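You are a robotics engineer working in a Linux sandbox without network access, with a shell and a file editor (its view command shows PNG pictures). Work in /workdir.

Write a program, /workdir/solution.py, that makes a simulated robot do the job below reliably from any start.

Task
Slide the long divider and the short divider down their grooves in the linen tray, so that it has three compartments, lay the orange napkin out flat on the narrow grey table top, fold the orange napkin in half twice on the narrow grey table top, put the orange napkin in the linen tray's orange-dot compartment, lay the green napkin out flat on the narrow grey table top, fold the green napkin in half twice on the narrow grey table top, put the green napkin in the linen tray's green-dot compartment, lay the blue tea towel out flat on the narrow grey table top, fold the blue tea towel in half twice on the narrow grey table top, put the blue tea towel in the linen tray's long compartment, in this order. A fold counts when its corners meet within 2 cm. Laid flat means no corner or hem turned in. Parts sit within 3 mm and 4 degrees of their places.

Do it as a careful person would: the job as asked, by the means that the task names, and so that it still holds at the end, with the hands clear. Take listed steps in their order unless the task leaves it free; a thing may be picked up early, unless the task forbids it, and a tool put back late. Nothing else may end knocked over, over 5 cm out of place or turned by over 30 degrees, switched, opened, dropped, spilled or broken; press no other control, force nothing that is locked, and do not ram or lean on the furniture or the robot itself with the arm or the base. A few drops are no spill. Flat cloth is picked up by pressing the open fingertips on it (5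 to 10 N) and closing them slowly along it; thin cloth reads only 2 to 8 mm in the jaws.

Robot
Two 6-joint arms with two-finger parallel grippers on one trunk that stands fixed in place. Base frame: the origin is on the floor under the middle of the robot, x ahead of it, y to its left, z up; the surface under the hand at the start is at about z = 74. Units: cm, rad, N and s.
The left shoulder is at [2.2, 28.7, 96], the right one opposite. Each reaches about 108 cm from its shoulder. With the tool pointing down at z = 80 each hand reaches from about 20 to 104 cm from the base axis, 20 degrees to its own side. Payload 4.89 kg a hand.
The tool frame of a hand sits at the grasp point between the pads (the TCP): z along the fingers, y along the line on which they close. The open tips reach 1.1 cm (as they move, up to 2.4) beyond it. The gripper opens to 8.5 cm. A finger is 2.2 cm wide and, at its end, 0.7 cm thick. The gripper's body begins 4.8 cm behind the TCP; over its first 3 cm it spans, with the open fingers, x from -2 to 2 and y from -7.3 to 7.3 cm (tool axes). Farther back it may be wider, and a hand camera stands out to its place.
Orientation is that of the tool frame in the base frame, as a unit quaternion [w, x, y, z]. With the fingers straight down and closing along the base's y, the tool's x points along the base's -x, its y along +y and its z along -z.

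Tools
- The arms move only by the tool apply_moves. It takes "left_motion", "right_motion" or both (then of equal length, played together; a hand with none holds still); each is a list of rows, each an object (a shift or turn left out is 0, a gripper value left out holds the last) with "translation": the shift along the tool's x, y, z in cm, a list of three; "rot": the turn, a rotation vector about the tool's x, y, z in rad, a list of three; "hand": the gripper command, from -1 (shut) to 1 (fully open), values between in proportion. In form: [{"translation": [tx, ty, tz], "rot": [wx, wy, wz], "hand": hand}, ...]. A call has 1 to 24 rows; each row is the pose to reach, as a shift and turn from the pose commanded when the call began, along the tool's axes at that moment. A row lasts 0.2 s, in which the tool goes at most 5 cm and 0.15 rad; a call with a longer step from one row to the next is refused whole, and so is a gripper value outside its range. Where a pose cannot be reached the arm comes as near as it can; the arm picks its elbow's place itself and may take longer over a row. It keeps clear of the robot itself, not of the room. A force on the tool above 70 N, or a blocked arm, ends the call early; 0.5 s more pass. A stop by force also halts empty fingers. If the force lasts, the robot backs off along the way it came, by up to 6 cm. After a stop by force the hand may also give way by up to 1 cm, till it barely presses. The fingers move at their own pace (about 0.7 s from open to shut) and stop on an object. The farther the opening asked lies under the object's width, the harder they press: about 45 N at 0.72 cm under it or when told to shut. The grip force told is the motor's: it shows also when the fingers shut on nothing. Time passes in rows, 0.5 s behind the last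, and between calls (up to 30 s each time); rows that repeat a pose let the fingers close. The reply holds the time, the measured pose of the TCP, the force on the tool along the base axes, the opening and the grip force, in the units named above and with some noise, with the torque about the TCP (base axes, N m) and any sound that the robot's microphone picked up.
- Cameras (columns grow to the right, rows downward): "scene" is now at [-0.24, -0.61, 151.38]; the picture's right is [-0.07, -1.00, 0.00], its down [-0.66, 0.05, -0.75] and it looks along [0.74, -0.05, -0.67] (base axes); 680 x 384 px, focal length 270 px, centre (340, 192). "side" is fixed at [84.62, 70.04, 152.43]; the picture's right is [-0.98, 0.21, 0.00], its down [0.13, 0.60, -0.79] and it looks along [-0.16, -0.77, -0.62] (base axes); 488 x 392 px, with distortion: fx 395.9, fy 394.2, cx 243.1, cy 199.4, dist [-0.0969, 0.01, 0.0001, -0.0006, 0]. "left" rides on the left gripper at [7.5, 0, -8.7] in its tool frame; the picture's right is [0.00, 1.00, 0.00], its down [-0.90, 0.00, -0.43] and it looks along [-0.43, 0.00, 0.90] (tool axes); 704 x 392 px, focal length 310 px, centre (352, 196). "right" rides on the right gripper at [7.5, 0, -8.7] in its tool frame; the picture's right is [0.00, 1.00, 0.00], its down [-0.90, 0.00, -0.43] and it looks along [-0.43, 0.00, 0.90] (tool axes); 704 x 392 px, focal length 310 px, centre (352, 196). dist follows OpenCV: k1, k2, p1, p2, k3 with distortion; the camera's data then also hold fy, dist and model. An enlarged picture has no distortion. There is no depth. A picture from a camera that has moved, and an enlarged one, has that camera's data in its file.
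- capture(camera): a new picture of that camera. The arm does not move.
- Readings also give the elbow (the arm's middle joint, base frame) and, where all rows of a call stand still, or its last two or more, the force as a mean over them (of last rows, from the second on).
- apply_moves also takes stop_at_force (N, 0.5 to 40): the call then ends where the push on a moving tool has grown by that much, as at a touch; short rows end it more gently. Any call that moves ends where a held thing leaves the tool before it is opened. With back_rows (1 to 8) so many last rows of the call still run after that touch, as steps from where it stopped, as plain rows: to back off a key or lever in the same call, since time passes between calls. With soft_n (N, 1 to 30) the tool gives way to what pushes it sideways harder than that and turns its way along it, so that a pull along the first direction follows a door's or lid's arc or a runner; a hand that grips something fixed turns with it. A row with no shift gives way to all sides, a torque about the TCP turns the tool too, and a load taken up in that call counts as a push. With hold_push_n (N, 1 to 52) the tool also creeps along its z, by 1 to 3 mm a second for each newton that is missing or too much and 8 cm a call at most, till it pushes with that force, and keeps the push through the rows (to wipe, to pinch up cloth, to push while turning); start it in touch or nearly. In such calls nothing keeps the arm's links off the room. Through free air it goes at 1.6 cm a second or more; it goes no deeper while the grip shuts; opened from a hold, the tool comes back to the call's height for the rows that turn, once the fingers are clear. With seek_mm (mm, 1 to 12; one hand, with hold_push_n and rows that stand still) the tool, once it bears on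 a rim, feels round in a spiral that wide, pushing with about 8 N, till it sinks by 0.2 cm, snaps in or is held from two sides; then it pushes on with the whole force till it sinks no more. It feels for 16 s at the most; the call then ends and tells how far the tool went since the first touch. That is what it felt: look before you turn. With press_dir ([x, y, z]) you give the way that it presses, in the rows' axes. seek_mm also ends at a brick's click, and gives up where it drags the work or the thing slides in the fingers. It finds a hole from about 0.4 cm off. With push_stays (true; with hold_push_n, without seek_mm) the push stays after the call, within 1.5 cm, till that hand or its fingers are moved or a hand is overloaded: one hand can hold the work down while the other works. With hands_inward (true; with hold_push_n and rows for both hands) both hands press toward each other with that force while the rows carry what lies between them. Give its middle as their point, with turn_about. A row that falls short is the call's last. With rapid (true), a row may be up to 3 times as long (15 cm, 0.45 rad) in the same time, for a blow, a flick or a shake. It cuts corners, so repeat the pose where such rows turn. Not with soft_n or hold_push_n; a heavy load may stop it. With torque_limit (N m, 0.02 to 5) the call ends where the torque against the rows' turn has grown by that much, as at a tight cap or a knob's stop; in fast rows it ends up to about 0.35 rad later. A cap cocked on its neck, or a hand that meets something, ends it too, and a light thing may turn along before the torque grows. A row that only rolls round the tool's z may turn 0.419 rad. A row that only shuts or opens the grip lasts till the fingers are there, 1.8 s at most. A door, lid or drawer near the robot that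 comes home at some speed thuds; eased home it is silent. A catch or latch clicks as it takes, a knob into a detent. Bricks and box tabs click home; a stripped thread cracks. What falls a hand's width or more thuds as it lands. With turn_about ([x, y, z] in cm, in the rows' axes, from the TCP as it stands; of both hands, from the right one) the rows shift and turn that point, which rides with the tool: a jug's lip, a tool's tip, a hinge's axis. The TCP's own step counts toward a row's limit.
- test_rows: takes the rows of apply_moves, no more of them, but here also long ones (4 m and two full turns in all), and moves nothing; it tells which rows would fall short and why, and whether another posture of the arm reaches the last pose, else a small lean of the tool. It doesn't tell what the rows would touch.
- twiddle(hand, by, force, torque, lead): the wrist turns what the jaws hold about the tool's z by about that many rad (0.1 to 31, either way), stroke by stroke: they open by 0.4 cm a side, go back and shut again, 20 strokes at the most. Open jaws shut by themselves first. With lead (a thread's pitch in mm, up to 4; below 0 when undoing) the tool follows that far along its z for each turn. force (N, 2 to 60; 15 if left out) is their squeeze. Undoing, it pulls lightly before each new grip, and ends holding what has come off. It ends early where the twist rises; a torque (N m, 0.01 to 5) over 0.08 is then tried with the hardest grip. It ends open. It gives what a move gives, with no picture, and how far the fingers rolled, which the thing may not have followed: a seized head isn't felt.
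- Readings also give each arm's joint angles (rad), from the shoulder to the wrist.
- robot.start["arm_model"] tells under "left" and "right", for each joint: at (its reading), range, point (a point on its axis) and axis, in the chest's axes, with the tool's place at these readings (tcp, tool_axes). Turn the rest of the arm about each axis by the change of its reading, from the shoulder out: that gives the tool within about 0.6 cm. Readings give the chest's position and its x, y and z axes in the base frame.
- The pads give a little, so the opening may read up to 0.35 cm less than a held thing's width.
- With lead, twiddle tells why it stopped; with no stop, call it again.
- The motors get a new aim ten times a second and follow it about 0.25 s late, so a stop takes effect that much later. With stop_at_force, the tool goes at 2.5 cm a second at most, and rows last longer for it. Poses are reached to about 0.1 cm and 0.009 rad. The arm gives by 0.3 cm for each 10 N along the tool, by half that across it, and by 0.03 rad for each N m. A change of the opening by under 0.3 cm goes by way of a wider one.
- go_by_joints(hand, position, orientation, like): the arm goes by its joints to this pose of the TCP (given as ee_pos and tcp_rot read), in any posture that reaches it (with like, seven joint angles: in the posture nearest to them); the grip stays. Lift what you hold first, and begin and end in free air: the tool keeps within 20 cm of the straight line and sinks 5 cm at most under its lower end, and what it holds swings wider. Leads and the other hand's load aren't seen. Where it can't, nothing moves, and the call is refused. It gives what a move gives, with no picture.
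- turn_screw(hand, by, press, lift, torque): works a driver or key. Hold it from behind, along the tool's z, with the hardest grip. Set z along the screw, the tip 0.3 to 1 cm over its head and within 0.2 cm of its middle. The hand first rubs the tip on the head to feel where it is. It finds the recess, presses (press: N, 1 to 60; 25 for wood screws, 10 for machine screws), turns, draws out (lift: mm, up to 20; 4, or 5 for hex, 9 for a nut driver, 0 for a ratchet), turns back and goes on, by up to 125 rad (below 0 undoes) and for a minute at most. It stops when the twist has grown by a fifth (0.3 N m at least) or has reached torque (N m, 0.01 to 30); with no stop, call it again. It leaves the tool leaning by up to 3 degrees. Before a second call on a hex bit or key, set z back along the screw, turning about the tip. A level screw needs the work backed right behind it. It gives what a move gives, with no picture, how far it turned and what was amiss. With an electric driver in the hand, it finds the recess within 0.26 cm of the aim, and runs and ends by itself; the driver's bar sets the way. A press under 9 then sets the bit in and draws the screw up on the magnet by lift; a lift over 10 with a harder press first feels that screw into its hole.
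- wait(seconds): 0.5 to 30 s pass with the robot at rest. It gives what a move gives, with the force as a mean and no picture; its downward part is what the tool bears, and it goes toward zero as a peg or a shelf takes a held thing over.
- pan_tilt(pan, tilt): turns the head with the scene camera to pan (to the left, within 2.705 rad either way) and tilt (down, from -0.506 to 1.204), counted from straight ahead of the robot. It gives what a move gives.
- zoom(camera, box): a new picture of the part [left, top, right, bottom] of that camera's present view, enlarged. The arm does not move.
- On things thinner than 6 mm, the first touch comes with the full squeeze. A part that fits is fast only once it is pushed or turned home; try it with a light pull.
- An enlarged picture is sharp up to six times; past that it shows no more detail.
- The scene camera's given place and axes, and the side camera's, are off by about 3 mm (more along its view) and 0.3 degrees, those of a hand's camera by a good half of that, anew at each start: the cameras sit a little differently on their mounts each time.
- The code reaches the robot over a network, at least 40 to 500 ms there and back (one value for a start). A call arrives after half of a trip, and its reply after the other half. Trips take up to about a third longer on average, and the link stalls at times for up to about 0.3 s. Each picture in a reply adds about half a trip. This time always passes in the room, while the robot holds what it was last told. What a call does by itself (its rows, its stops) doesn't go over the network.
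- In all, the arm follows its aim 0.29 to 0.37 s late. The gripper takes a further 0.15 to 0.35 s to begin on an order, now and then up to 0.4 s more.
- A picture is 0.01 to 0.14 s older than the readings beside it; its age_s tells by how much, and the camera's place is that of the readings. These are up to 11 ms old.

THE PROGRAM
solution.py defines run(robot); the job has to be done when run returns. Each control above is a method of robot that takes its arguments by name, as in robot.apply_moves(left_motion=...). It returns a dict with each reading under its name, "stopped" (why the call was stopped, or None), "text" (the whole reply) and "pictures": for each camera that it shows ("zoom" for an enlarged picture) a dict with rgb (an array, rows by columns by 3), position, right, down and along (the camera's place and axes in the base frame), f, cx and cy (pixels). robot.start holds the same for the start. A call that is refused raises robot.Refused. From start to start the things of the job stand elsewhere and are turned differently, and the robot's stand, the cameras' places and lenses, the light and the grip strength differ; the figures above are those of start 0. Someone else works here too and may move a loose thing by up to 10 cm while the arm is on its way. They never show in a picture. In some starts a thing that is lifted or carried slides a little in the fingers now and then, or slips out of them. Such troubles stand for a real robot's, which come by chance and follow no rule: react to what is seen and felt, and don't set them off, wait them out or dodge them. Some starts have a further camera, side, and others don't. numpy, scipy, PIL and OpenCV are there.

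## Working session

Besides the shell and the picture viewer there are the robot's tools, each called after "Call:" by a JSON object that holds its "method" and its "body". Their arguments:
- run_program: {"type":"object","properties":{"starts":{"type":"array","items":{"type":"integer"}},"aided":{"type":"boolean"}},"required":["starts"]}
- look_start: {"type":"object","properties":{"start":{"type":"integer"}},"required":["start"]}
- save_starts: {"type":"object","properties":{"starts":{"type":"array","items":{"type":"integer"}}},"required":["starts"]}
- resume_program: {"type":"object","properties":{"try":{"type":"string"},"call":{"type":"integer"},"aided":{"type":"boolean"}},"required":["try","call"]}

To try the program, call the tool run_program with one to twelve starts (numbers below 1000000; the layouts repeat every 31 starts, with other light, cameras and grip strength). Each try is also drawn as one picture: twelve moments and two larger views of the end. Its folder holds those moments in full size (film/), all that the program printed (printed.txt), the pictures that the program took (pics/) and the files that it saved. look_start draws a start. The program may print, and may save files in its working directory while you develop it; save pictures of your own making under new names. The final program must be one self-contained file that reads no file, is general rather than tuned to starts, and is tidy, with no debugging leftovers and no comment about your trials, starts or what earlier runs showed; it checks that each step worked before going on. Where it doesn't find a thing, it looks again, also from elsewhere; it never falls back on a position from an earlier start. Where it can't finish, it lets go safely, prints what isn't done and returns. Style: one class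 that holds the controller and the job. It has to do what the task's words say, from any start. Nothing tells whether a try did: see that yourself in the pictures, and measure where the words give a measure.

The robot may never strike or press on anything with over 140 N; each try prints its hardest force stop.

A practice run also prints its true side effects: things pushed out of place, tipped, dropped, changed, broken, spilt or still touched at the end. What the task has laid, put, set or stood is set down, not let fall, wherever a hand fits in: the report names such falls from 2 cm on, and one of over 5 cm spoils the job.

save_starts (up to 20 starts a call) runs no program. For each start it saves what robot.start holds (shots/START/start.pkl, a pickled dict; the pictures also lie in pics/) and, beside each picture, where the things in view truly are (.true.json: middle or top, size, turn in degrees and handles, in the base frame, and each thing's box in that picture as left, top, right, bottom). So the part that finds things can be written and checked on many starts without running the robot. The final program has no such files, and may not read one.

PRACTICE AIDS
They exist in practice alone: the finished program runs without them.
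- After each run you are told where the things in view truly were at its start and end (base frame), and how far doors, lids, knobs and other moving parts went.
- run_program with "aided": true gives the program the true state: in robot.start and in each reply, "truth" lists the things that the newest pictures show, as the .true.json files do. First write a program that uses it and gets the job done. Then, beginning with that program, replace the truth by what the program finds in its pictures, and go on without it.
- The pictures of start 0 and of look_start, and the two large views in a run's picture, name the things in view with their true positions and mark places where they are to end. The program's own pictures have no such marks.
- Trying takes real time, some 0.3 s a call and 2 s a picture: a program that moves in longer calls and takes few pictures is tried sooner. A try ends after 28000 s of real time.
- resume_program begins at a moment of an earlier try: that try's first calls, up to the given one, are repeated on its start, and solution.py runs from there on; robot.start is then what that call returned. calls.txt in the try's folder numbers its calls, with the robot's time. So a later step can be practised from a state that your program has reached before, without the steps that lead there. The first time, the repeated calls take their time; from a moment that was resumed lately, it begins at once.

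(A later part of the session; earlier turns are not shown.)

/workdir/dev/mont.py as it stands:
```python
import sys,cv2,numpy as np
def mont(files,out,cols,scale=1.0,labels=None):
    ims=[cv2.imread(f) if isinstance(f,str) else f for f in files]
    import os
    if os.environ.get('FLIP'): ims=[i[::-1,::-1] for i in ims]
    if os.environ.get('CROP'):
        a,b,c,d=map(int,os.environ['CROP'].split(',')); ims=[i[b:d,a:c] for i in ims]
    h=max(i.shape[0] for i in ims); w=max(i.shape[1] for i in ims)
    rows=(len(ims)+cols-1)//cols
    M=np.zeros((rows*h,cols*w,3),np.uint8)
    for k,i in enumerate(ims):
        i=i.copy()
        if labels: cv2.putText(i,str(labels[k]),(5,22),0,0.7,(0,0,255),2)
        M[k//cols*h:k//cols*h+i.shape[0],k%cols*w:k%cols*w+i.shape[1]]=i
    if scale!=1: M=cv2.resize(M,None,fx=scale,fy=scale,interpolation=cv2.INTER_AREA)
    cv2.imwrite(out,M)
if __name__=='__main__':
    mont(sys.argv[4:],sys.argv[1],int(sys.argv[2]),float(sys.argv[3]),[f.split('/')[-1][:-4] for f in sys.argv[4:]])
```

```bash
cd /workdir; cat src/d_cloth.py
```

```text
    # ------------------------------------------------------------ handling cloth

    def view_cloth(self, cloth, y):
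        """The shape of a cloth that lies near this y."""
        y = np.clip(y, -25, 15)
        self.travel(OPEN, **{hand: self.viewpoint(hand, (79, y + 13 * SIDE[hand]), 47, 0, 0.4) for hand in HANDS})
        return Shape([self.look(hand) for hand in HANDS], cloth.colour, self.open_table())

    def pinch(self, grasps):
        """Presses the open fingers down at these poses and closes them along the cloth."""
        low = {hand: shifted(grasp, dz=0.8 - tip_rise(PINCH_GAP)) for hand, grasp in grasps.items()}
        self.travel(PINCH_GAP, **{hand: shifted(near, dz=2.5) for hand, near in low.items()})
        self.play(self.plan({hand: [near] for hand, near in low.items()}, 10))
        if self.play({hand: ([near] * 6, [PINCH_GAP] * 5 + [0]) for hand, near in low.items()}, hold_push_n=7):
            self.set_gap(0, *grasps)

    def slide(self, spots, places, z=TABLE_Z + 0.8, gap=0.0, still=None):
        """Presses finger tips on spots of a flat thing, given in its frame, and takes it through places.
        If one hand is to stay still, it holds the thing back, and the other wipes lightly over it."""
        places = np.array(places)
        steps = np.diff(places, axis=0)
        run = np.concatenate([[0], np.cumsum(norm(steps[:, :2]) + 14 * abs(steps[:, 2]) + 0.01)])
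        marks = np.linspace(0, run[-1], int(run[-1] / 1.1) + 3)
        path = np.stack([np.interp(marks, run, column) for column in places.T], -1)
        turns = path[:, 2] - path[[0, -1], 2].mean()
        for lean in (0, 0.25, 0.35):
            routes = {hand: within_reach(hand, [
                pose(placed(path[0] if hand == still else place, spot), z - tip_rise(gap), turn - 0.4 * SIDE[hand],
                     (0, -lean * SIDE[hand]))
                for place, turn in zip(path, turns)]) for hand, spot in spots.items()}
            if len(routes) == 1 or arm_clearance(routes["left"], routes["right"], 0).min() > 2:
                break
        self.travel(gap, **{hand: route[0] for hand, route in routes.items()})
        for piece in np.array_split(np.arange(1, len(path)), len(path) // 21 + 1):
            rows = [piece[0] - 1] * 3 + list(piece)
            stopped = self.play({hand: (shifted(route[rows], dz=self.where(hand)[2] - route[0, 2]), [None] * len(rows))
                                 for hand, route in routes.items()}, hold_push_n=3 if still else 7)
            if stopped:
                raise Trouble(stopped)

    def move_heap(self, hand, shape, goal):
        """Picks up a cloth by its middle and puts it down in a heap."""
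        middle = shape.leading_point((1, 0), 99)
        grasp = within_reach(hand, pose(middle, self.floor_at(middle), arm_bearing(hand, middle)))
        put = pose(goal, TABLE_Z + 3, arm_bearing(hand, np.array(goal)))
        self.travel(6, **{hand: shifted(grasp, dz=3)})
        self.feel(hand, shifted(grasp, dz=-1), 5)
        self.grip(hand)
        self.move(**{hand: [shifted(grasp, dz=28), shifted(put, dz=25), put]})
        self.set_gap(6, hand)

    def bring_forward(self, cloth, corners, y):
        """Slides a cloth till the edge between its second and third corners juts out over the
        table's front. Returns its corners then: far left, near left, near right, far right."""
        sides = norm(corners[[0, 3]] - corners[1:3])
        for _ in range(3):
            near = corners[1:3]
            width, length = norm(near[0] - near[1]), sides.mean()
            if width > 20:
                centre, turn = 5.0, bearing(near[0] - near[1]) - np.pi / 2
                spots = {hand: (0, SIDE[hand] * (width / 2 - 2.2)) for hand in HANDS}
            else:
                turn = bearing((corners[[0, 3]] - near).sum(0))
                if length > 25:
                    centre, reach = length / 2, 0.33 * length
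                    fore = "left" if turn < -0.7 or (turn < 0.7 and y < 0) else "right"
                    spots = {fore: (-reach, 0), OTHER[fore]: (reach, 0)}
                else:
                    centre, spots = 5.0, {"right": (0, 0)}
                    self.step_aside("left")
            places = [np.append(near.mean(0) + centre * heading(turn), wrap(turn)), (HEM_X + centre, y, 0)]
            if abs(wrap(turn)) > 0.7:
                places.insert(1, (max(HEM_X + 0.6 + np.hypot(width, length) / 2, places[1][0]), y, 0))
            self.slide(spots, places)
            corners = self.view_cloth(cloth, y).corners(0.0)
            drooping = np.clip(sides - norm(corners[[0, 3]] - corners[1:3]), 0, 1.2)
            corners[1:3, 0] -= drooping * (corners[1:3, 0] < TABLE_FRONT - 0.3)
            if np.all(abs(corners[1:3, 0] - HEM_X + 0.3) < 1.0):
                return corners
        raise Trouble(f"the {cloth.name} does not come to the table's edge")

    def grip_edge(self, ys, thickness, toe=0.12):
        """Scoops up what juts out over the table's front at these ys. Returns the hands' poses."""
        def scoop(hand, x, z, gap):
            normal = heading(HEM_PITCH)
            x, z = np.array([x, z]) + normal * gap / 2 + normal[::-1] * [1, -1] * tip_rise(gap)
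            return hem_pose(hand, (x, ys[hand]), z, HEM_PITCH, toe=toe)

        wide, low = 7.0, TABLE_Z - 2.8
        gaps, heights = np.linspace(wide, 0, 11), np.linspace(low, TABLE_Z + 0.3 + thickness / 2, 11)
        self.travel(wide, **{hand: scoop(hand, HEM_X - 1.6, low, wide) for hand in ys})
        self.move(speed=12, **{hand: [scoop(hand, GRIP_X, low, wide)] for hand in ys})
        self.play({hand: ([scoop(hand, GRIP_X, z, gap) for z, gap in zip(heights, gaps)], list(gaps)) for hand in ys})
        self.grip(*ys)
        if set(ys) - set(self.holding()):
            self.move(speed=8, **{hand: [(scoop(hand, GRIP_X, TABLE_Z, wide), wide)] for hand in ys})
            self.move(speed=12, **{hand: [scoop(hand, HEM_X - 1.6, TABLE_Z - 1, wide)] for hand in ys})
            raise Trouble("the edge is not in the fingers")
        return {hand: self.where(hand) for hand in ys}

    def grip_hem(self, corners, thickness):
        """Grips both ends of the edge that juts out over the table's front. Returns the hands' poses."""
        return self.grip_edge({hand: corner[1] - HEM_INSET * SIDE[hand] for hand, corner in zip(HANDS, corners[1:3])},
                              thickness)

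    def let_go(self, depth, thickness):
        """Lets go of a hem with both hands, and smooths down the ends that stood in the jaws."""
        routes = {}
        for hand in HANDS:
            held = self.where(hand)
            onward = heading(held[3] + np.pi / 2)
            onward *= np.sign(onward @ [1, 0.8 * SIDE[hand]]) * min(depth + 1.9, max(TABLE_BACK - 5 - held[0], 0))
            over = shifted(held, *onward, TABLE_Z + thickness + 0.7 - held[2])
            routes[hand] = [over, shifted(over, dz=-0.75), shifted(over, dz=2)]
        self.set_gap(3, *HANDS)
        self.play(self.plan(routes, 5))

    # ------------------------------------------------------------ laying out flat

    def spread(self, routes, cloth, y):
        """Pinches a cloth with both hands, lifts it, stretches it and lays it out. Returns the
        direction in which it was drawn."""
        self.pinch({hand: route[0] for hand, route in routes.items()})
        if len(self.holding()) == 2:
            self.play(self.plan({hand: route[1:2] for hand, route in routes.items()}, 15))
        if len(self.holding()) < 2:
            self.play(self.plan({hand: [shifted(route[0], dz=1)] for hand, route in routes.items()}, 15))
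            self.set_gap(PINCH_GAP, *HANDS)
            raise Trouble(f"the {cloth.name} is not in both hands")
        self.play(self.plan({hand: route[2:] for hand, route in routes.items()}, 24))
        if len(self.holding()) == 2:
            room = max(np.hypot(*cloth.size) - (self.where("left") - self.where("right"))[1], 0.2) / 2
            self.play(self.plan({hand: [shifted(routes[hand][-1], dy=SIDE[hand] * room)] for hand in HANDS}, 2.2),
                      stop_at_force=2.5)
        return self.lay(cloth, y)

    def hanging_length(self, cloth):
        hands = [self.where(hand) for hand in self.holding()]
        return hanging_length(self.look_ahead(), cloth.colour, hands) or min(cloth.size)

    def lay(self, cloth, y, length=None):
        """Draws a cloth that hangs between the hands over the table's front edge till it lies on
        the table, and lets go. Returns the direction in which it was drawn."""
        if len(self.holding()) < 2:
            return self.trail(cloth, y)
        hung = {hand: self.where(hand) for hand in HANDS}
        slack, margin = (0.0, 3.0) if length else (0.5, 3.6)
        half = (hung["left"][1] - hung["right"][1] - slack) / 2
        length = length or self.hanging_length(cloth)
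        reach = min(farthest_x(hand, y + SIDE[hand] * half, 98) for hand in HANDS)
        end = min(TABLE_FRONT + margin + length, TABLE_BACK - 6, reach)
        path = [(TABLE_FRONT - 9, hung["left"][2] - TABLE_Z - 2), (TABLE_FRONT - 9, max(length - 10, 8)),
                (TABLE_FRONT + 0.4 * length, 0.25 * length), (end - 4, 3.2), (end, 1.5)]
        if self.play(self.plan({hand: [pose((x, y + SIDE[hand] * half), TABLE_Z + z, start[3], start[4:])
                                       for x, z in path] for hand, start in hung.items()}, 20)):
            return self.trail(cloth, y)
        self.let_go(2.3, 0.15)
        return 0.0

    def trail(self, cloth, y):
        """Lays down a cloth that hangs from one hand, drawing it out across the table. Returns the direction."""
        if not self.holding():
            raise Trouble(f"the {cloth.name} is not in the fingers")
        hand = self.holding()[0]
        other, now, way, top = OTHER[hand], self.where(hand), SIDE[hand] * 1.05, 0.95 * np.hypot(*cloth.size)
        yaw = handy_yaw(hand, (TABLE_FRONT, y), 0)
        self.set_gap(PINCH_GAP, other)
        self.play(self.plan({hand: [shifted(now, dx=max(TABLE_FRONT + 7 - now[0], 0), dz=max(TABLE_Z + top - now[2], 0))],
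                             other: [shifted(self.where(other), dy=10 * SIDE[other], dz=10)]}, 24))
        self.step_aside(other)
        self.move(**{hand: [pose((TABLE_FRONT + 8, y), TABLE_Z + top, yaw)]})
        if not self.holding():
            raise Trouble(f"the {cloth.name} has left the fingers")
        length = self.hanging_length(cloth)
        start = np.array([TABLE_FRONT + 8, y - 0.47 * length * np.sin(way)])
        path = [(-2, top), (-2, min(length + 2, top)), (length / 2, 0.45 * length), (length - 2, 3.2), (length + 2, 1.5)]
        self.move(speed=20, **{hand: [pose(start + run * heading(way), TABLE_Z + z, yaw) for run, z in path]})
        self.set_gap(5, hand)
        return way

    def relay(self, cloth, shape, corners, y):
        """Lays a cloth out anew by the hem that faces the robot, gripped beside any dog-ears. Returns the direction."""
        ears = shape.gaps(corners[1:3])
        corners = self.bring_forward(cloth, corners, y)
        corners[1:3, 1] -= 1.2 * ears * (ears > 1.2) * [1, -1]
        grasps = self.grip_hem(corners, 0.1)
        path = [(GRIP_X + 0.5, 3, 0.8), (TABLE_FRONT + 7, 14, 0), (TABLE_FRONT + 7, 0.95 * np.hypot(*cloth.size), 0)]
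        self.play(self.plan({hand: [hem_pose(hand, (x, grasp[1] - 0.1 * SIDE[hand]), TABLE_Z + z, pitch)
                                    for x, z, pitch in path] for hand, grasp in grasps.items()}, 20))
        return self.lay(cloth, y, min(cloth.size) - GRIP_X + HEM_X)

    def lift_by(self, cloth, point, y):
        """Lifts a cloth with one hand and lays it out. Returns the direction."""
        hand = "left" if point[1] > y else "right"
        self.step_aside(OTHER[hand])
        self.pinch({hand: within_reach(hand, pose(point, TABLE_Z, arm_bearing(hand, point)))})
        return self.trail(cloth, y)

    def lift_anew(self, cloth, shape, way, y, firmly):
        """Lifts a cloth that was last drawn out in this way by the best hold in reach, and lays it
        out. To hold it firmly, both fingers of a hand go on the cloth. Returns the direction."""
        holds, size = shape.holds(cloth.size, way), shape.box()[1]
        if shape.area > 0.8 * np.prod(cloth.size) and size[0] > size[1] + 6:
            holds = [hold for hold in holds if abs(unit(hold.spots[0].xy - hold.spots[1].xy)[0]) > 0.9]
        for hold in holds:
            if hold.inward is not None and abs(wrap(hold.inward)) < 0.7 and not firmly:
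                return self.relay(cloth, shape, shape.corners(hold.inward), y)
            routes = lifting_routes([spot._replace(on_hem=spot.on_hem and not firmly) for spot in hold.spots], cloth, y)
            if routes:
                return self.spread(routes, cloth, y)
        return self.lift_by(cloth, shape.leading_point((1, 0), 99), y)

    def draw_in(self, shape):
        """Slides a cloth that hangs over the table's front on to the table."""
        hand = "left" if shape.centre[1] > -5 else "right"
        shift = min(TABLE_FRONT + 7 - shape.outline[:, 0].min(), TABLE_BACK - 2 - shape.outline[:, 0].max())
        start = shape.leading_point((1, 0))
        self.step_aside(OTHER[hand])
        self.slide({hand: (0, 0)}, [(*start, 0), (start[0] + shift, start[1], 0)])

    def wipe_flat(self, cloth, shape, corners):
        """Wipes outward over a cloth's curled corners while the other hand holds it. Returns whether there were any."""
        spread_out = shape.area > 0.88 * np.prod(cloth.size)
        curled = [k for k, gap in enumerate(shape.gaps(corners))
                  if (0.85 if spread_out else 1.15) < gap < 2.8 and (spread_out or k in (1, 2))]
        for k in curled:
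            corner, outward = corners[k], unit(unit(corners[k] - corners[[k - 1, k - 3]]).sum(0))
            hand = "left" if outward[1] > 0 else "right"
            with self.forgiving():
                self.slide({hand: (0, 0), OTHER[hand]: -18 * outward},
                           [(*corner - 6 * outward, 0), (*corner + 0.8 * outward, 0)], still=OTHER[hand])
        return bool(curled)

    def flatten(self, cloth, at, y):
        """Lifts a cloth that lies near y = `at` and lays it out at y, again and again till it lies
        flat with a long hem toward the robot."""
        way, missed, drawn_in, wiped, areas, slack = None, False, False, False, [], 0.0
        for _ in range(40):
            shape = self.view_cloth(cloth, at)
            at, corners = shape.centre[1], shape.hem_corners(cloth.size)
            front, back = np.percentile(shape.outline[:, 0], (0, 100))
            if corners is not None and front > TABLE_FRONT and shape.is_neat(cloth.size, 0):
                if shape.is_neat(cloth.size, 0, slack):
                    return
                slack = min(slack + 0.05, 0.35)
            if not drawn_in and front < TABLE_FRONT - 0.2 and back < TABLE_BACK - 6:
                drawn_in = True
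                self.draw_in(shape)
                continue
            if not wiped and corners is not None and front > TABLE_FRONT and self.wipe_flat(cloth, shape, corners):
                wiped = True
                continue
            if not missed:
                areas.append(shape.area / np.prod(cloth.size))
            patience = 2 if max(areas) < 0.66 else 4 if max(areas) < 0.9 else 8
            stalled = len(areas) > patience + 1 and max(areas[-patience:]) < 1.05 * max(areas[:-patience])
            folded = areas[-1] < 0.56 and shape.area > 0.9 * np.prod(shape.box()[1])
            firmly, missed, drawn_in, wiped = missed, True, False, False
            with self.forgiving():
                if stalled or folded:
                    rays = shape.outline - shape.centre
                    tip = rays[(norm(rays) - 0.5 * rays @ heading(way or 0.0) * (-1 if folded else 1)).argmax()]
                    way, areas = self.lift_by(cloth, shape.leading_point(tip, 2.0), y), []
                elif corners is not None and (areas[-1] > 0.88 or not firmly):
                    way = self.relay(cloth, shape, corners, y)
                else:
                    way = self.lift_anew(cloth, shape, way, y, firmly)
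                missed, at = False, y
        raise Trouble(f"the {cloth.name} does not come flat")

    # ------------------------------------------------------------ folding

    def fold(self, cloth, corners, y):
        """Folds a cloth in half at this y: a flat one along its length, a folded one across."""
        width, length = norm(corners[1] - corners[2]), norm(corners[[0, 3]] - corners[1:3]).mean()
        if width > length + 6 and length < 20:
            corners, width, length = np.roll(corners, 1 if y < 0 else -1, 0), length, width
        thickness = 0.1 if width > 20 else 0.25
        corners = self.bring_forward(cloth, corners, y)
        near, far, grasps = corners[1:3], corners[[0, 3]], self.grip_hem(corners, thickness)
        tips = np.array([grasps[hand][:2] for hand in HANDS])
        depths, span = np.maximum(tips[:, 0] - near[:, 0], 1.2), tips[0, 1] - tips[1, 1]
        top = length / 2 - depths.mean()

        def toward(far, short, z):
            """Both hands' poses `short` cm before where the held corners would lie on the far ones."""
            turn = np.clip(bearing(far[0] - far[1]) - np.pi / 2, -0.15, 0.15)
            return {hand: hem_pose(hand, placed([*far.mean(0), turn], (-depth - short, SIDE[hand] * span / 2)),
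                                   TABLE_Z + z, 0.0, turn) for hand, depth in zip(HANDS, depths)}

        def aim(far):
            """The far corners as the hands' cameras see them now."""
            seen = [find_corner(self.look(hand), cloth.colour, corner, SIDE[hand]) for hand, corner in zip(HANDS, far)]
            return far if any(corner is None for corner in seen) else np.array(seen)

        # a far edge that is out of reach is first pulled nearer
        reach = min(farthest_x(hand, tip[1], 90) for hand, tip in zip(HANDS, tips))
        pull = np.clip(far[:, 0].max() + 1 - reach, 0, far[:, 0].min() - length / 2 - TABLE_FRONT - 3)
        if pull < 1.5:
            path = [(0.4, 2.4, 0.85), (0.36 * top, 0.45 * top, 0.4)]
        else:
            path = [(-0.15 * pull, 1 + 0.15 * pull, 0.95), (-0.8 * pull, 1.5 + 0.52 * pull, 0.7),
                    (0.15 * top - 0.5 * pull, 0.65 * top, 0.3)]
            far = far - [pull, 0]
        self.move(speed=14, **{hand: [hem_pose(hand, tip + [run, 0], TABLE_Z + z, pitch) for run, z, pitch in path]
                               + [toward(far, top - 0.5, top - 0.8)[hand]] for hand, tip in zip(HANDS, tips)})
        far = aim(far)
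        self.move(speed=14, **{hand: [toward(far, 0.7 * top, 0.7 * top + 0.3)[hand], toward(far, 3.5, 4.3)[hand]]
                               for hand in HANDS})
        far = aim(far)
        self.move(speed=8, **{hand: [goal] for hand, goal in toward(far, 0.6, 1.3 + 2 * thickness).items()})
        if len(self.holding()) < 2:
            raise Trouble(f"a corner of the {cloth.name} has left the fingers")
        self.let_go(depths.mean(), 2 * thickness + 0.1)

    # ------------------------------------------------------------ stowing

    def stowing_route(self, cloth, length, toe):
        """The right hand's poses from where a folded cloth hangs over its compartment to where it lies in it."""
        turn = wrap(self.tray[2] + np.pi / 2 + 0.7, np.pi) - 0.7 if cloth is TOWEL else wrap(self.tray[2], np.pi / 2)
        place = np.append(placed(self.tray, cloth.compartment[:2]), turn)
        held = length - GRIP_X + HEM_X
        last = length / 2 - held + 1.5 - 3.0 * (cloth is TOWEL)
        drag = 4.5 * (cloth is TOWEL)
        path = [(held - 2.6 + drag, held + 8, 0.15), (held - 2.6 + drag, held + 2.5, 0.3), (held - 1.2 + drag, held + 1.2, 0.5),
                (held / 2 + drag, held / 2 + 1.8, 0.6), (2.2 + drag, 4.2, 0.6), (0, 2.9, 0.52)]
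        return np.array([hem_pose("right", placed(place, (last + run, 0)), TRAY_FLOOR_Z + z, pitch, turn, toe)
                         for run, z, pitch in path])

    def stow(self, cloth, corners, y):
        """Carries a twice folded cloth to its compartment and lays it in."""
        length = norm(corners[[0, 3]] - corners[1:3]).mean()
        middle = self.bring_forward(cloth, corners, y)[1:3, 1].mean()
        self.step_aside("left")
        for toe in (0, 0.1, 0.2, 0.3):
            route = self.stowing_route(cloth, length, toe)
            if abs(route[0, 3] - np.pi / 2) < 0.9 or arm_at("right", route[3:]).stretch.max() < MAX_STRETCH:
                break
        self.grip_edge({"right": middle}, 0.6, toe)
        path = [(0.3, 2.4, 0.9), (0.6 * length, 0.8 * length, 0.2), (0.7 * length, length + 7, 0.15)]
        self.move(speed=14, right=[hem_pose("right", (GRIP_X + run, middle), TABLE_Z + z, pitch, toe=toe)
                                   for run, z, pitch in path])
        self.check_tray(route[0], 0.6, cloth.colour)
        route = self.stowing_route(cloth, length, toe)
        self.move(speed=14, right=[route[0]])
        self.move(speed=8, right=list(route[1:]))
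        self.set_gap(1.8, "right")
        self.move(speed=10, right=[shifted(route[-1], *-3 * route[-1, 4:], 3), shifted(route[-1], *-4 * route[-1, 4:], 8)])

    def is_stowed(self, cloth):
        """Whether a cloth lies in its compartment, twice folded."""
        place = compose(self.tray, cloth.compartment)
        for turn in (0, np.pi / 2):
            view = self.look_at("right", place, 36, handy_yaw("right", place, place[2] + turn, np.pi), 0.17)
            middle = at_height(placed(place, rectangle(7, 7)), TRAY_FLOOR_Z)
            view.darkest = 0.6 * np.median(view.sample(view.value, view.project(middle)))
            with suppress(NotInSight):
                shape = Shape([view], cloth.colour, beyond(place, cloth.room, MAP) < 0.3, TRAY_FLOOR_Z + 0.8)
                if shape.is_rectangle(np.divide(cloth.size, 2), 2.0, 1.6, 0.8, 2.0):
                    return True
        return False

    def take_out(self, cloth, goal):
        """Takes a cloth out of the tray and puts it on the table."""
        self.step_aside("left")
        view = self.look_at("right", self.tray, 44, arm_bearing("right", self.tray), 0.35)
        self.hide_seated([view], DIVIDERS)
        self.move_heap("right", Shape([view], cloth.colour, ~self.open_table(), TRAY_FLOOR_Z + 1), goal)

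    # ------------------------------------------------------------ a cloth from start to end

    def make_room(self, cloth):
        """Gets a cloth on to the open table, and the stand and the later cloths out of its way.
        Returns the cloth's y and the ys between which the table is free."""
        for _ in range(8):
            views = self.survey()
            right = placed(self.tray, rectangle(*TRAY_SIZE))[:, 1].max()
            stand = self.stand_on_table(views)
            if self.stand_home is None and stand is None:
                raise NotInSight("the stand is not in sight")
            self.stand_home = stand if self.stand_home is None else self.stand_home
            try:
                shape = Shape(views, cloth.colour, self.open_table())
            except NotInSight:
                self.take_out(cloth, (88, right + 20))
                continue
            if stand is not None:
                if not self.uncover(stand, STAND_SIZE, views):
                    self.move_stand(stand, compose(self.tray, TOWEL.compartment))
                continue
            left = self.table_left
            for later in CLOTHS[CLOTHS.index(cloth) + 1:][::-1]:
                heap, parking = Shape(views, later.colour, self.open_table()), np.add(later.parking, (0, self.table_left))
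                left = min(left, heap.outline[:, 1].min())
                if heap.outline[:, 1].min() < right + WORK_WIDTH and norm(heap.centre - parking) > 9:
                    self.move_heap("left", heap, parking)
                    break
            else:
                return shape.centre[1], right, left
        raise Trouble("the table does not come clear")

    def neat_corners(self, cloth, folds, y):
        """The corners of a cloth that is to lie near this y, neatly folded so many times."""
        shape = self.view_cloth(cloth, y)
        if not shape.is_neat(cloth.size, folds):
            raise Trouble(f"the {cloth.name} does not lie neatly")
        return shape.corners()

    def while_neat(self, step, cloth, folds, at, y):
        """Does a step at y with a cloth that lies near y = `at`, folded so many times; anew if the
        step fails but leaves the cloth as neat as it was."""
        for _ in range(3):
            corners = self.neat_corners(cloth, folds, at)
            with self.forgiving():
                return step(cloth, corners, y)
            at = (at + y) / 2
        raise Trouble(f"the {cloth.name} cannot be taken up")

    def put_away(self, cloth):
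        """Lays a cloth out flat, folds it twice and stows it."""
        at, right, left = self.make_room(cloth)
        first = (right + left) / 2
        second = max(left - 25, self.stand_home[1] + 19) if cloth is TOWEL else min(left - 18, 0)
        self.command("pan_tilt", pan=float(np.arctan2(first, TABLE_FRONT + 8)), tilt=0.72)
        self.flatten(cloth, at, first)
        self.while_neat(self.fold, cloth, 0, first, first)
        self.while_neat(self.fold, cloth, 1, first, second)
        if cloth is TOWEL:
            self.neat_corners(cloth, 2, second)
            self.return_stand()
        self.while_neat(self.stow, cloth, 2, second, second)
        if not self.is_stowed(cloth):
            raise Trouble(f"the {cloth.name} does not lie folded in its compartment")


def run(robot):
    LinenJob(robot).run()
```

```bash
cd /workdir; python3 dev/mont.py /tmp/a.png 2 1.0 runs/032_start38/p021_left_survey.png runs/032_start38/p022_right_survey.png runs/032_start38/p023_left_flatten.png runs/032_start38/p024_right_flatten.png; ls runs/032_start38/top*; cat src/a_xcloth.py
```

```text
runs/032_start38/top024_flatten.png
runs/032_start38/top028_flatten.png
runs/032_start38/top032_flatten.png
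runs/032_start38/top036_flatten.png
runs/032_start38/top040_flatten.png
runs/032_start38/top044_flatten.png


# ---------------------------------------------------------------- finding cloth

Spot = namedtuple("Spot", "xy inward on_hem")          # a point of a cloth's outline
Hold = namedtuple("Hold", "score spots inward")        # two spots; inward, if a whole hem joins them


def map_coordinates(points):
    return np.moveaxis((np.asarray(points)[..., :2] - MAP_ORIGIN) / CELL, -1, 0)


class Shape:
    """A cloth's outline on the table."""
    STEP = 0.25

    def __init__(self, views, colour, region, z=TABLE_Z + 0.3):
        self.views = views
        others = [colour_map(views, cloth.colour, z) > 0.62 for cloth in CLOTHS if cloth.colour != colour]
        crowded = ndimage.binary_opening(np.any(others, axis=0), np.ones((4, 4))) | ~region
        self.room = ndimage.distance_transform_edt(~crowded) * CELL
        image = ndimage.gaussian_filter(colour_map(views, colour, z), 0.6)
        solid = (image > 0.62) & region & (MAP[..., 0] < TABLE_BACK + 1)
        labels, count = ndimage.label(ndimage.binary_opening(solid, np.ones((5, 5))))
        sizes = np.bincount(labels.ravel())[1:] * CELL ** 2
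        if not count or sizes.max() < 45:
            raise NotInSight(f"no {colour} cloth is in sight")
        core = labels == 1 + sizes.argmax()
        self.mask = ndimage.binary_fill_holes(ndimage.binary_dilation(core, iterations=12, mask=solid))
        self.area = self.mask.sum() * CELL ** 2
        self.centre = MAP[self.mask].mean(0)
        contours = cv2.findContours(self.mask.astype(np.uint8), cv2.RETR_EXTERNAL, cv2.CHAIN_APPROX_NONE)[0]
        ring = max(contours, key=len)[:, 0, ::-1] * CELL + MAP_ORIGIN
        ring = ndimage.gaussian_filter1d(ring, 0.8, axis=0, mode="wrap")
        if cross2(ring, np.roll(ring, -1, 0)).sum() < 0:
            ring = ring[::-1]
        ring = np.vstack([ring, ring[:1]])
        run = np.concatenate([[0], np.cumsum(norm(np.diff(ring, axis=0)))])
        marks = np.arange(0, run[-1], self.STEP)
        self.outline = np.stack([np.interp(marks, run, column) for column in ring.T], -1)

    def angles(self, reach):
        """At each point of the outline, the inner angle at this scale and the outward direction."""
        steps = round(reach / self.STEP)
        ahead = unit(np.roll(self.outline, -steps, 0) - self.outline)
        behind = unit(np.roll(self.outline, steps, 0) - self.outline)
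        angle = (bearing(behind) - bearing(ahead)) % (2 * np.pi)
        return angle, bearing(ahead) + angle / 2 + np.pi

    def tips(self):
        """The outline's pointed places: index -> how much each is like a corner of the cloth."""
        close, middle, wide = (self.angles(reach)[0] for reach in (1.0, 2.0, 4.0))
        angle = (close + middle + wide) / 3
        lowest = ndimage.minimum_filter1d(angle, 25, mode="wrap")
        likeness = np.exp(-(np.maximum(close - 2.0, 0) / 0.3) ** 2 - ((middle - 1.7) / 0.5) ** 2
                          - ((wide - 1.6) / 0.8) ** 2)
        return {k: likeness[k] for k in np.flatnonzero((angle == lowest) & (angle < 2.65))}

    def stretch(self, first, last):
        """The outline from one index anticlockwise to another."""
        return np.roll(self.outline, -first, 0)[:(last - first) % len(self.outline) + 1]

    def swerve(self, first, last):
        """How far the outline strays from the straight line between two indices; dents count less."""
        points = self.stretch(first, last)
        offsets = cross2(points - points[0], unit(points[-1] - points[0]))
        return max(offsets.max(), -0.6 * offsets.min())

    def holds(self, size, way_laid):
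        """Pairs of spots to lift the cloth by, best first. Best are two corners joined by a hem.
        If the cloth has been drawn out in some direction, its corners are the tips that trailed."""
        count, tips, longest, laid = len(self.outline), self.tips(), max(size), way_laid is not None
        outward = self.angles(2.0)[1]
        worth = {k: 0.1 + 0.3 * likeness for k, likeness in tips.items()}
        if laid:
            depth = (self.outline @ heading(way_laid)).max() - self.outline @ heading(way_laid)
            trailing = np.clip(depth / depth.max() * 1.8 - 0.3, 0, 1) * np.clip(1.0 - np.cos(outward - way_laid), 0, 1.4) / 1.4
            worth = {k: (0.1 + trailing[k]) * (0.4 + 0.6 * likeness) for k, likeness in tips.items()}
        pairs = list(combinations(tips, 2))
        for k, way in product(tips, (1, -1)):
            ends = [(k + way * steps) % count for steps in range(52, round(longest / self.STEP), 8)]
            pairs += [(k, end) for end in ends if self.swerve(*(k, end)[::way]) < 0.9][-1::-3]
        holds = []
        for pair in pairs:
            first, last = sorted(pair)
            if last - first > count / 2:
                first, last = last, first
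            chord = self.outline[last] - self.outline[first]
            if not 13 < norm(chord) < longest + 2.5:
                continue
            span, swerve = min(norm(chord) / longest, 1), self.swerve(first, last)
            score, spots = span, []
            for k, way in ((first, 1), (last, -1)):
                hem = self.outline[(k + way * 32) % count] - self.outline[k]
                aligned = np.clip(1.35 - abs(wrap(bearing(hem) - bearing(way * chord))) / 0.6, 0, 1)
                score += worth.get(k, 0) * (0.3 - 0.9 * tips.get(k, 0) * laid * (1 - aligned) + aligned * (0.4 + 1.5 * span))
                if aligned > 0.8 and tips.get(k, 1) > 0.6:
                    inset = np.clip((TABLE_FRONT + 1.2 - self.outline[k, 0]) / max(unit(hem)[0], 0.5), 1.3, 6)
                    spots.append(Spot(self.outline[k] + inset * unit(hem), bearing(way * hem) + np.pi / 2, True))
                else:
                    spots.append(Spot(self.outline[k], outward[k] + np.pi, False))
            square = min(tips.get(k, 0) for k in pair) * (swerve < 1.2)
            whole = square > 0.4 and norm(chord) > longest - 3
            if square > 0.25 and abs(norm(chord) - np.array(size)).min() > 3:
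                score -= 1.0                               # a hem that is too short has a fold at one end
            if min(self.room_at(spot.xy) for spot in spots) > 4:
                holds.append(Hold(score + whole, spots, bearing(chord) + np.pi / 2 if whole else None))
        return sorted(holds, key=lambda hold: -hold.score)

    def leading_point(self, direction, margin=3.0):
        """The point well inside the cloth and on the table that lies farthest in this direction."""
        inside = ndimage.distance_transform_edt(self.mask & (MAP[..., 0] > TABLE_FRONT) & (MAP[..., 0] < 97))
        points = MAP[inside >= min(margin / CELL, inside.max())] - self.centre
        return self.centre + points[(points @ unit(direction) - 0.7 * abs(cross2(points, unit(direction)))).argmax()]

    def room_at(self, point):
        """How far a point is from the tray and from the other cloths."""
        return ndimage.map_coordinates(self.room, map_coordinates([point]), order=0)[0]

    def box(self):
        """The place and size of the smallest rectangle round the cloth, its x nearest to the base's."""
        centre, size, angle = cv2.minAreaRect(self.outline.astype(np.float32))
        quarters = round(angle / 90)
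        return np.array([*centre, np.radians(angle - 90 * quarters)]), np.roll(size, quarters) + CELL

    def corners(self, turn=None):
        """Where the hems meet, or would meet: far left, near left, near right, far right.
        `turn` is the direction that counts as far."""
        turn = self.box()[0][2] if turn is None else turn
        local, corners = placed([0, 0, -turn], self.outline), []
        for signs in rectangle(2, 2):
            points = local * signs
            close = points[norm(points - points[points.sum(1).argmax()]) < 3]
            corners.append((close.max(0) + CELL / 2) * signs)
        return placed([0, 0, turn], corners)

    def hem_corners(self, size):
        """The corners, if a straight edge as long as the cloth faces the robot; else None."""
        turns = np.arange(-0.8, 0.81, 0.02)
        depths = self.outline @ heading(turns)
        straight = (depths < depths.min(0) + 0.9).sum(0) * self.STEP
        corners = self.corners(np.mean(turns[straight > straight.max() - 0.3]))
        if (straight.max() > 0.62 * max(size) and abs(norm(corners[1] - corners[2]) - max(size)) < 1.8
                and self.gaps(corners[1:3]).max() < 2.8 and self.area > 0.6 * np.prod(size)):
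            return corners
        return None

    def gaps(self, corners):
        """How far the outline stays from each of these corners."""
        return norm(corners[:, None] - self.outline).min(1)

    def is_rectangle(self, size, under, over, fill, gap):
        """Whether the sides are at most so much under or over this size, the area at least `fill`
        of it, and the outline within `gap` of all corners."""
        corners = self.corners()
        excess = np.sort(norm(corners - np.roll(corners, 1, 0))) - np.repeat(np.sort(size), 2)
        return (-under < excess.min() and excess.max() < over and self.area > fill * np.prod(size)
                and self.gaps(corners).max() < gap)

    def is_neat(self, size, folds, slack=0.5):
        """Whether a cloth of this size lies flat, with so much slack for curls at its corners, or
        folded in half so many times with its corners together."""
        if folds == 0:
            return self.is_rectangle(size, 1.0 + 2 * slack, 2.0, 0.94 - 0.04 * slack, 0.85 + slack)
        return self.is_rectangle(np.divide(size, (2, folds)), 1.2, 1.0, 0.88, 1.6)


def hanging_length(view, colour, hands):
    """How far a cloth hangs down from these hand poses, or None where it is not seen."""
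    x, y, z = np.mean(hands, 0)[:3]
    across, down = np.meshgrid(np.arange(-26, 26, 0.4), np.arange(2, 56, 0.4))
    points = np.stack([np.full_like(down, x), y + across, z - down], -1)
    labels, count = ndimage.label(view.sample(view.mask(colour), view.project(points)) > 0.5)
    sizes = np.bincount(labels.ravel())[1:]
    return down[labels == 1 + sizes.argmax()].max() if count and sizes.max() > 300 else None


def find_corner(view, colour, guess, side):
    """Where a cloth's far left (side 1) or far right corner lies, near a guess; None if unseen."""
    ahead, out = np.meshgrid(np.arange(-7, 7, 0.1), np.arange(-3.5, 3.5, 0.1), indexing="ij")
    points = at_height(guess + np.stack([ahead, side * out], -1), TABLE_Z + 0.3)
    cloth = ndimage.binary_opening(view.sample(view.mask(colour), view.project(points)) > 0.5, np.ones((5, 5)))
    row, column = np.unravel_index(np.where(cloth, ahead + out, -99).argmax(), cloth.shape)
    if not (20 <= row < len(ahead) - 2 and 12 <= column < ahead.shape[1] - 2):
        return None
    far = np.median(np.where(cloth, ahead, -99).max(0)[column - 12:column - 2])
    wide = np.median(np.where(cloth, out, -99).max(1)[row - 16:row - 2])
    return guess + [max(far, ahead[row, 0]), side * max(wide, out[0, column])]


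# ---------------------------------------------------------------- poses for cloth

def tip_rise(gap):
    """How much shorter the fingers are at this opening than when shut."""
    return 5.68 - np.sqrt(32.66 - (gap / 2 - 0.6) ** 2)


def pinch_pose(hand, spot):
    """The pose with one finger on a hem and the other beside it, or else with both on the cloth."""
    inward = heading(spot.inward)
    depth, lean = (PINCH_DEPTH, 0.04) if spot.on_hem else (PINCH_GAP + 0.4, 0.0)
    middle = spot.xy + inward * (depth - PINCH_GAP / 2)
    return pose(middle, TABLE_Z, handy_yaw(hand, middle, spot.inward + np.pi / 2, np.pi), inward * lean)


def hem_pose(hand, xy, z, pitch, turn=0.0, toe=0.12):
    """The pose of a hand whose jaws close across a hem that runs along y, turned by `turn`.
    The fingers point `pitch` ahead of straight down and `toe` toward the other hand."""
    axes = (Rotation.from_euler("yz", [-pitch, turn]).as_matrix()
            @ tool_axes(pose(xy, z, -SIDE[hand] * np.pi / 2, (0, -SIDE[hand] * toe))))
    return pose_of(hand, np.array([*xy, z]) - TIP * axes[:, 2], axes)


def route_is_safe(routes):
    """Whether the hands can go through these poses together."""
    fine, poses = np.linspace(0, 1, 6)[:, None, None], {}
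    for hand, route in routes.items():
        route = np.array(route)
        poses[hand] = within_reach(hand, (route[:-1] + fine * np.diff(route, axis=0)).reshape(-1, 6))
        if abs(arm_at(hand, poses[hand]).roll).max() > MAX_ROLL:
            return False
    return arm_clearance(poses["left"], poses["right"], PINCH_GAP).min() > 1


def lifting_routes(spots, cloth, y):
    """Both hands' routes from pinching two spots to where the cloth hangs between them at y, or None."""
    options = []
    for order in (spots, spots[::-1]):
        grasps = {hand: pinch_pose(hand, spot) for hand, spot in zip(HANDS, order)}
        chord, middle = (grasps["left"] - grasps["right"])[:2], (grasps["left"] + grasps["right"])[:2] / 2
        turn = wrap(np.pi / 2 - bearing(chord))
        if abs(turn) > 2.1 or min(grasp[0] for grasp in grasps.values()) < TABLE_FRONT + 0.4:
            continue
        choices = {hand: [] for hand in HANDS}
        for hand, flip, tilt in product(HANDS, (-np.pi, 0, np.pi), (0, 0.2, -0.2, 0.4, -0.4)):
            grasp = grasps[hand] + [0, 0, 1.1 * abs(tilt), flip, *tilt * heading(grasps[hand][3])]
            route = [grasp, shifted(grasp, dz=9)] + [
                pose(middle + part * ([TABLE_FRONT + 7, y] - middle)
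                     + SIDE[hand] * heading(bearing(chord) + part * turn) * norm(chord) / 2,
                     TABLE_Z + np.hypot(*cloth.size) * (0.35 + 0.6 * part), grasp[3] + part * turn,
                     (1 - part) * grasp[4:]) for part in (0.5, 1)]
            arm = arm_at(hand, np.array(route))
            if arm.stretch[0] < MAX_STRETCH and abs(arm.roll).max() < MAX_ROLL - 0.15:
                choices[hand].append((3 * abs(tilt) + 0.1 * abs(arm.roll).mean(), route))
        options += [(abs(turn) + left[0] + right[0], left[1], right[1]) for left, right in product(*choices.values())]
    for _, left, right in sorted(options, key=lambda option: option[0]):
        if arm_clearance(left[0], right[0], PINCH_GAP) > 1 and route_is_safe({
                hand: route + [shifted(route[-1], dx=dx, dz=TABLE_Z + z - route[-1][2]) for dx, z in ((-17, 10), (22, 0))]
                for hand, route in zip(HANDS, (left, right))}):
            return {"left": left, "right": right}
    return None
```

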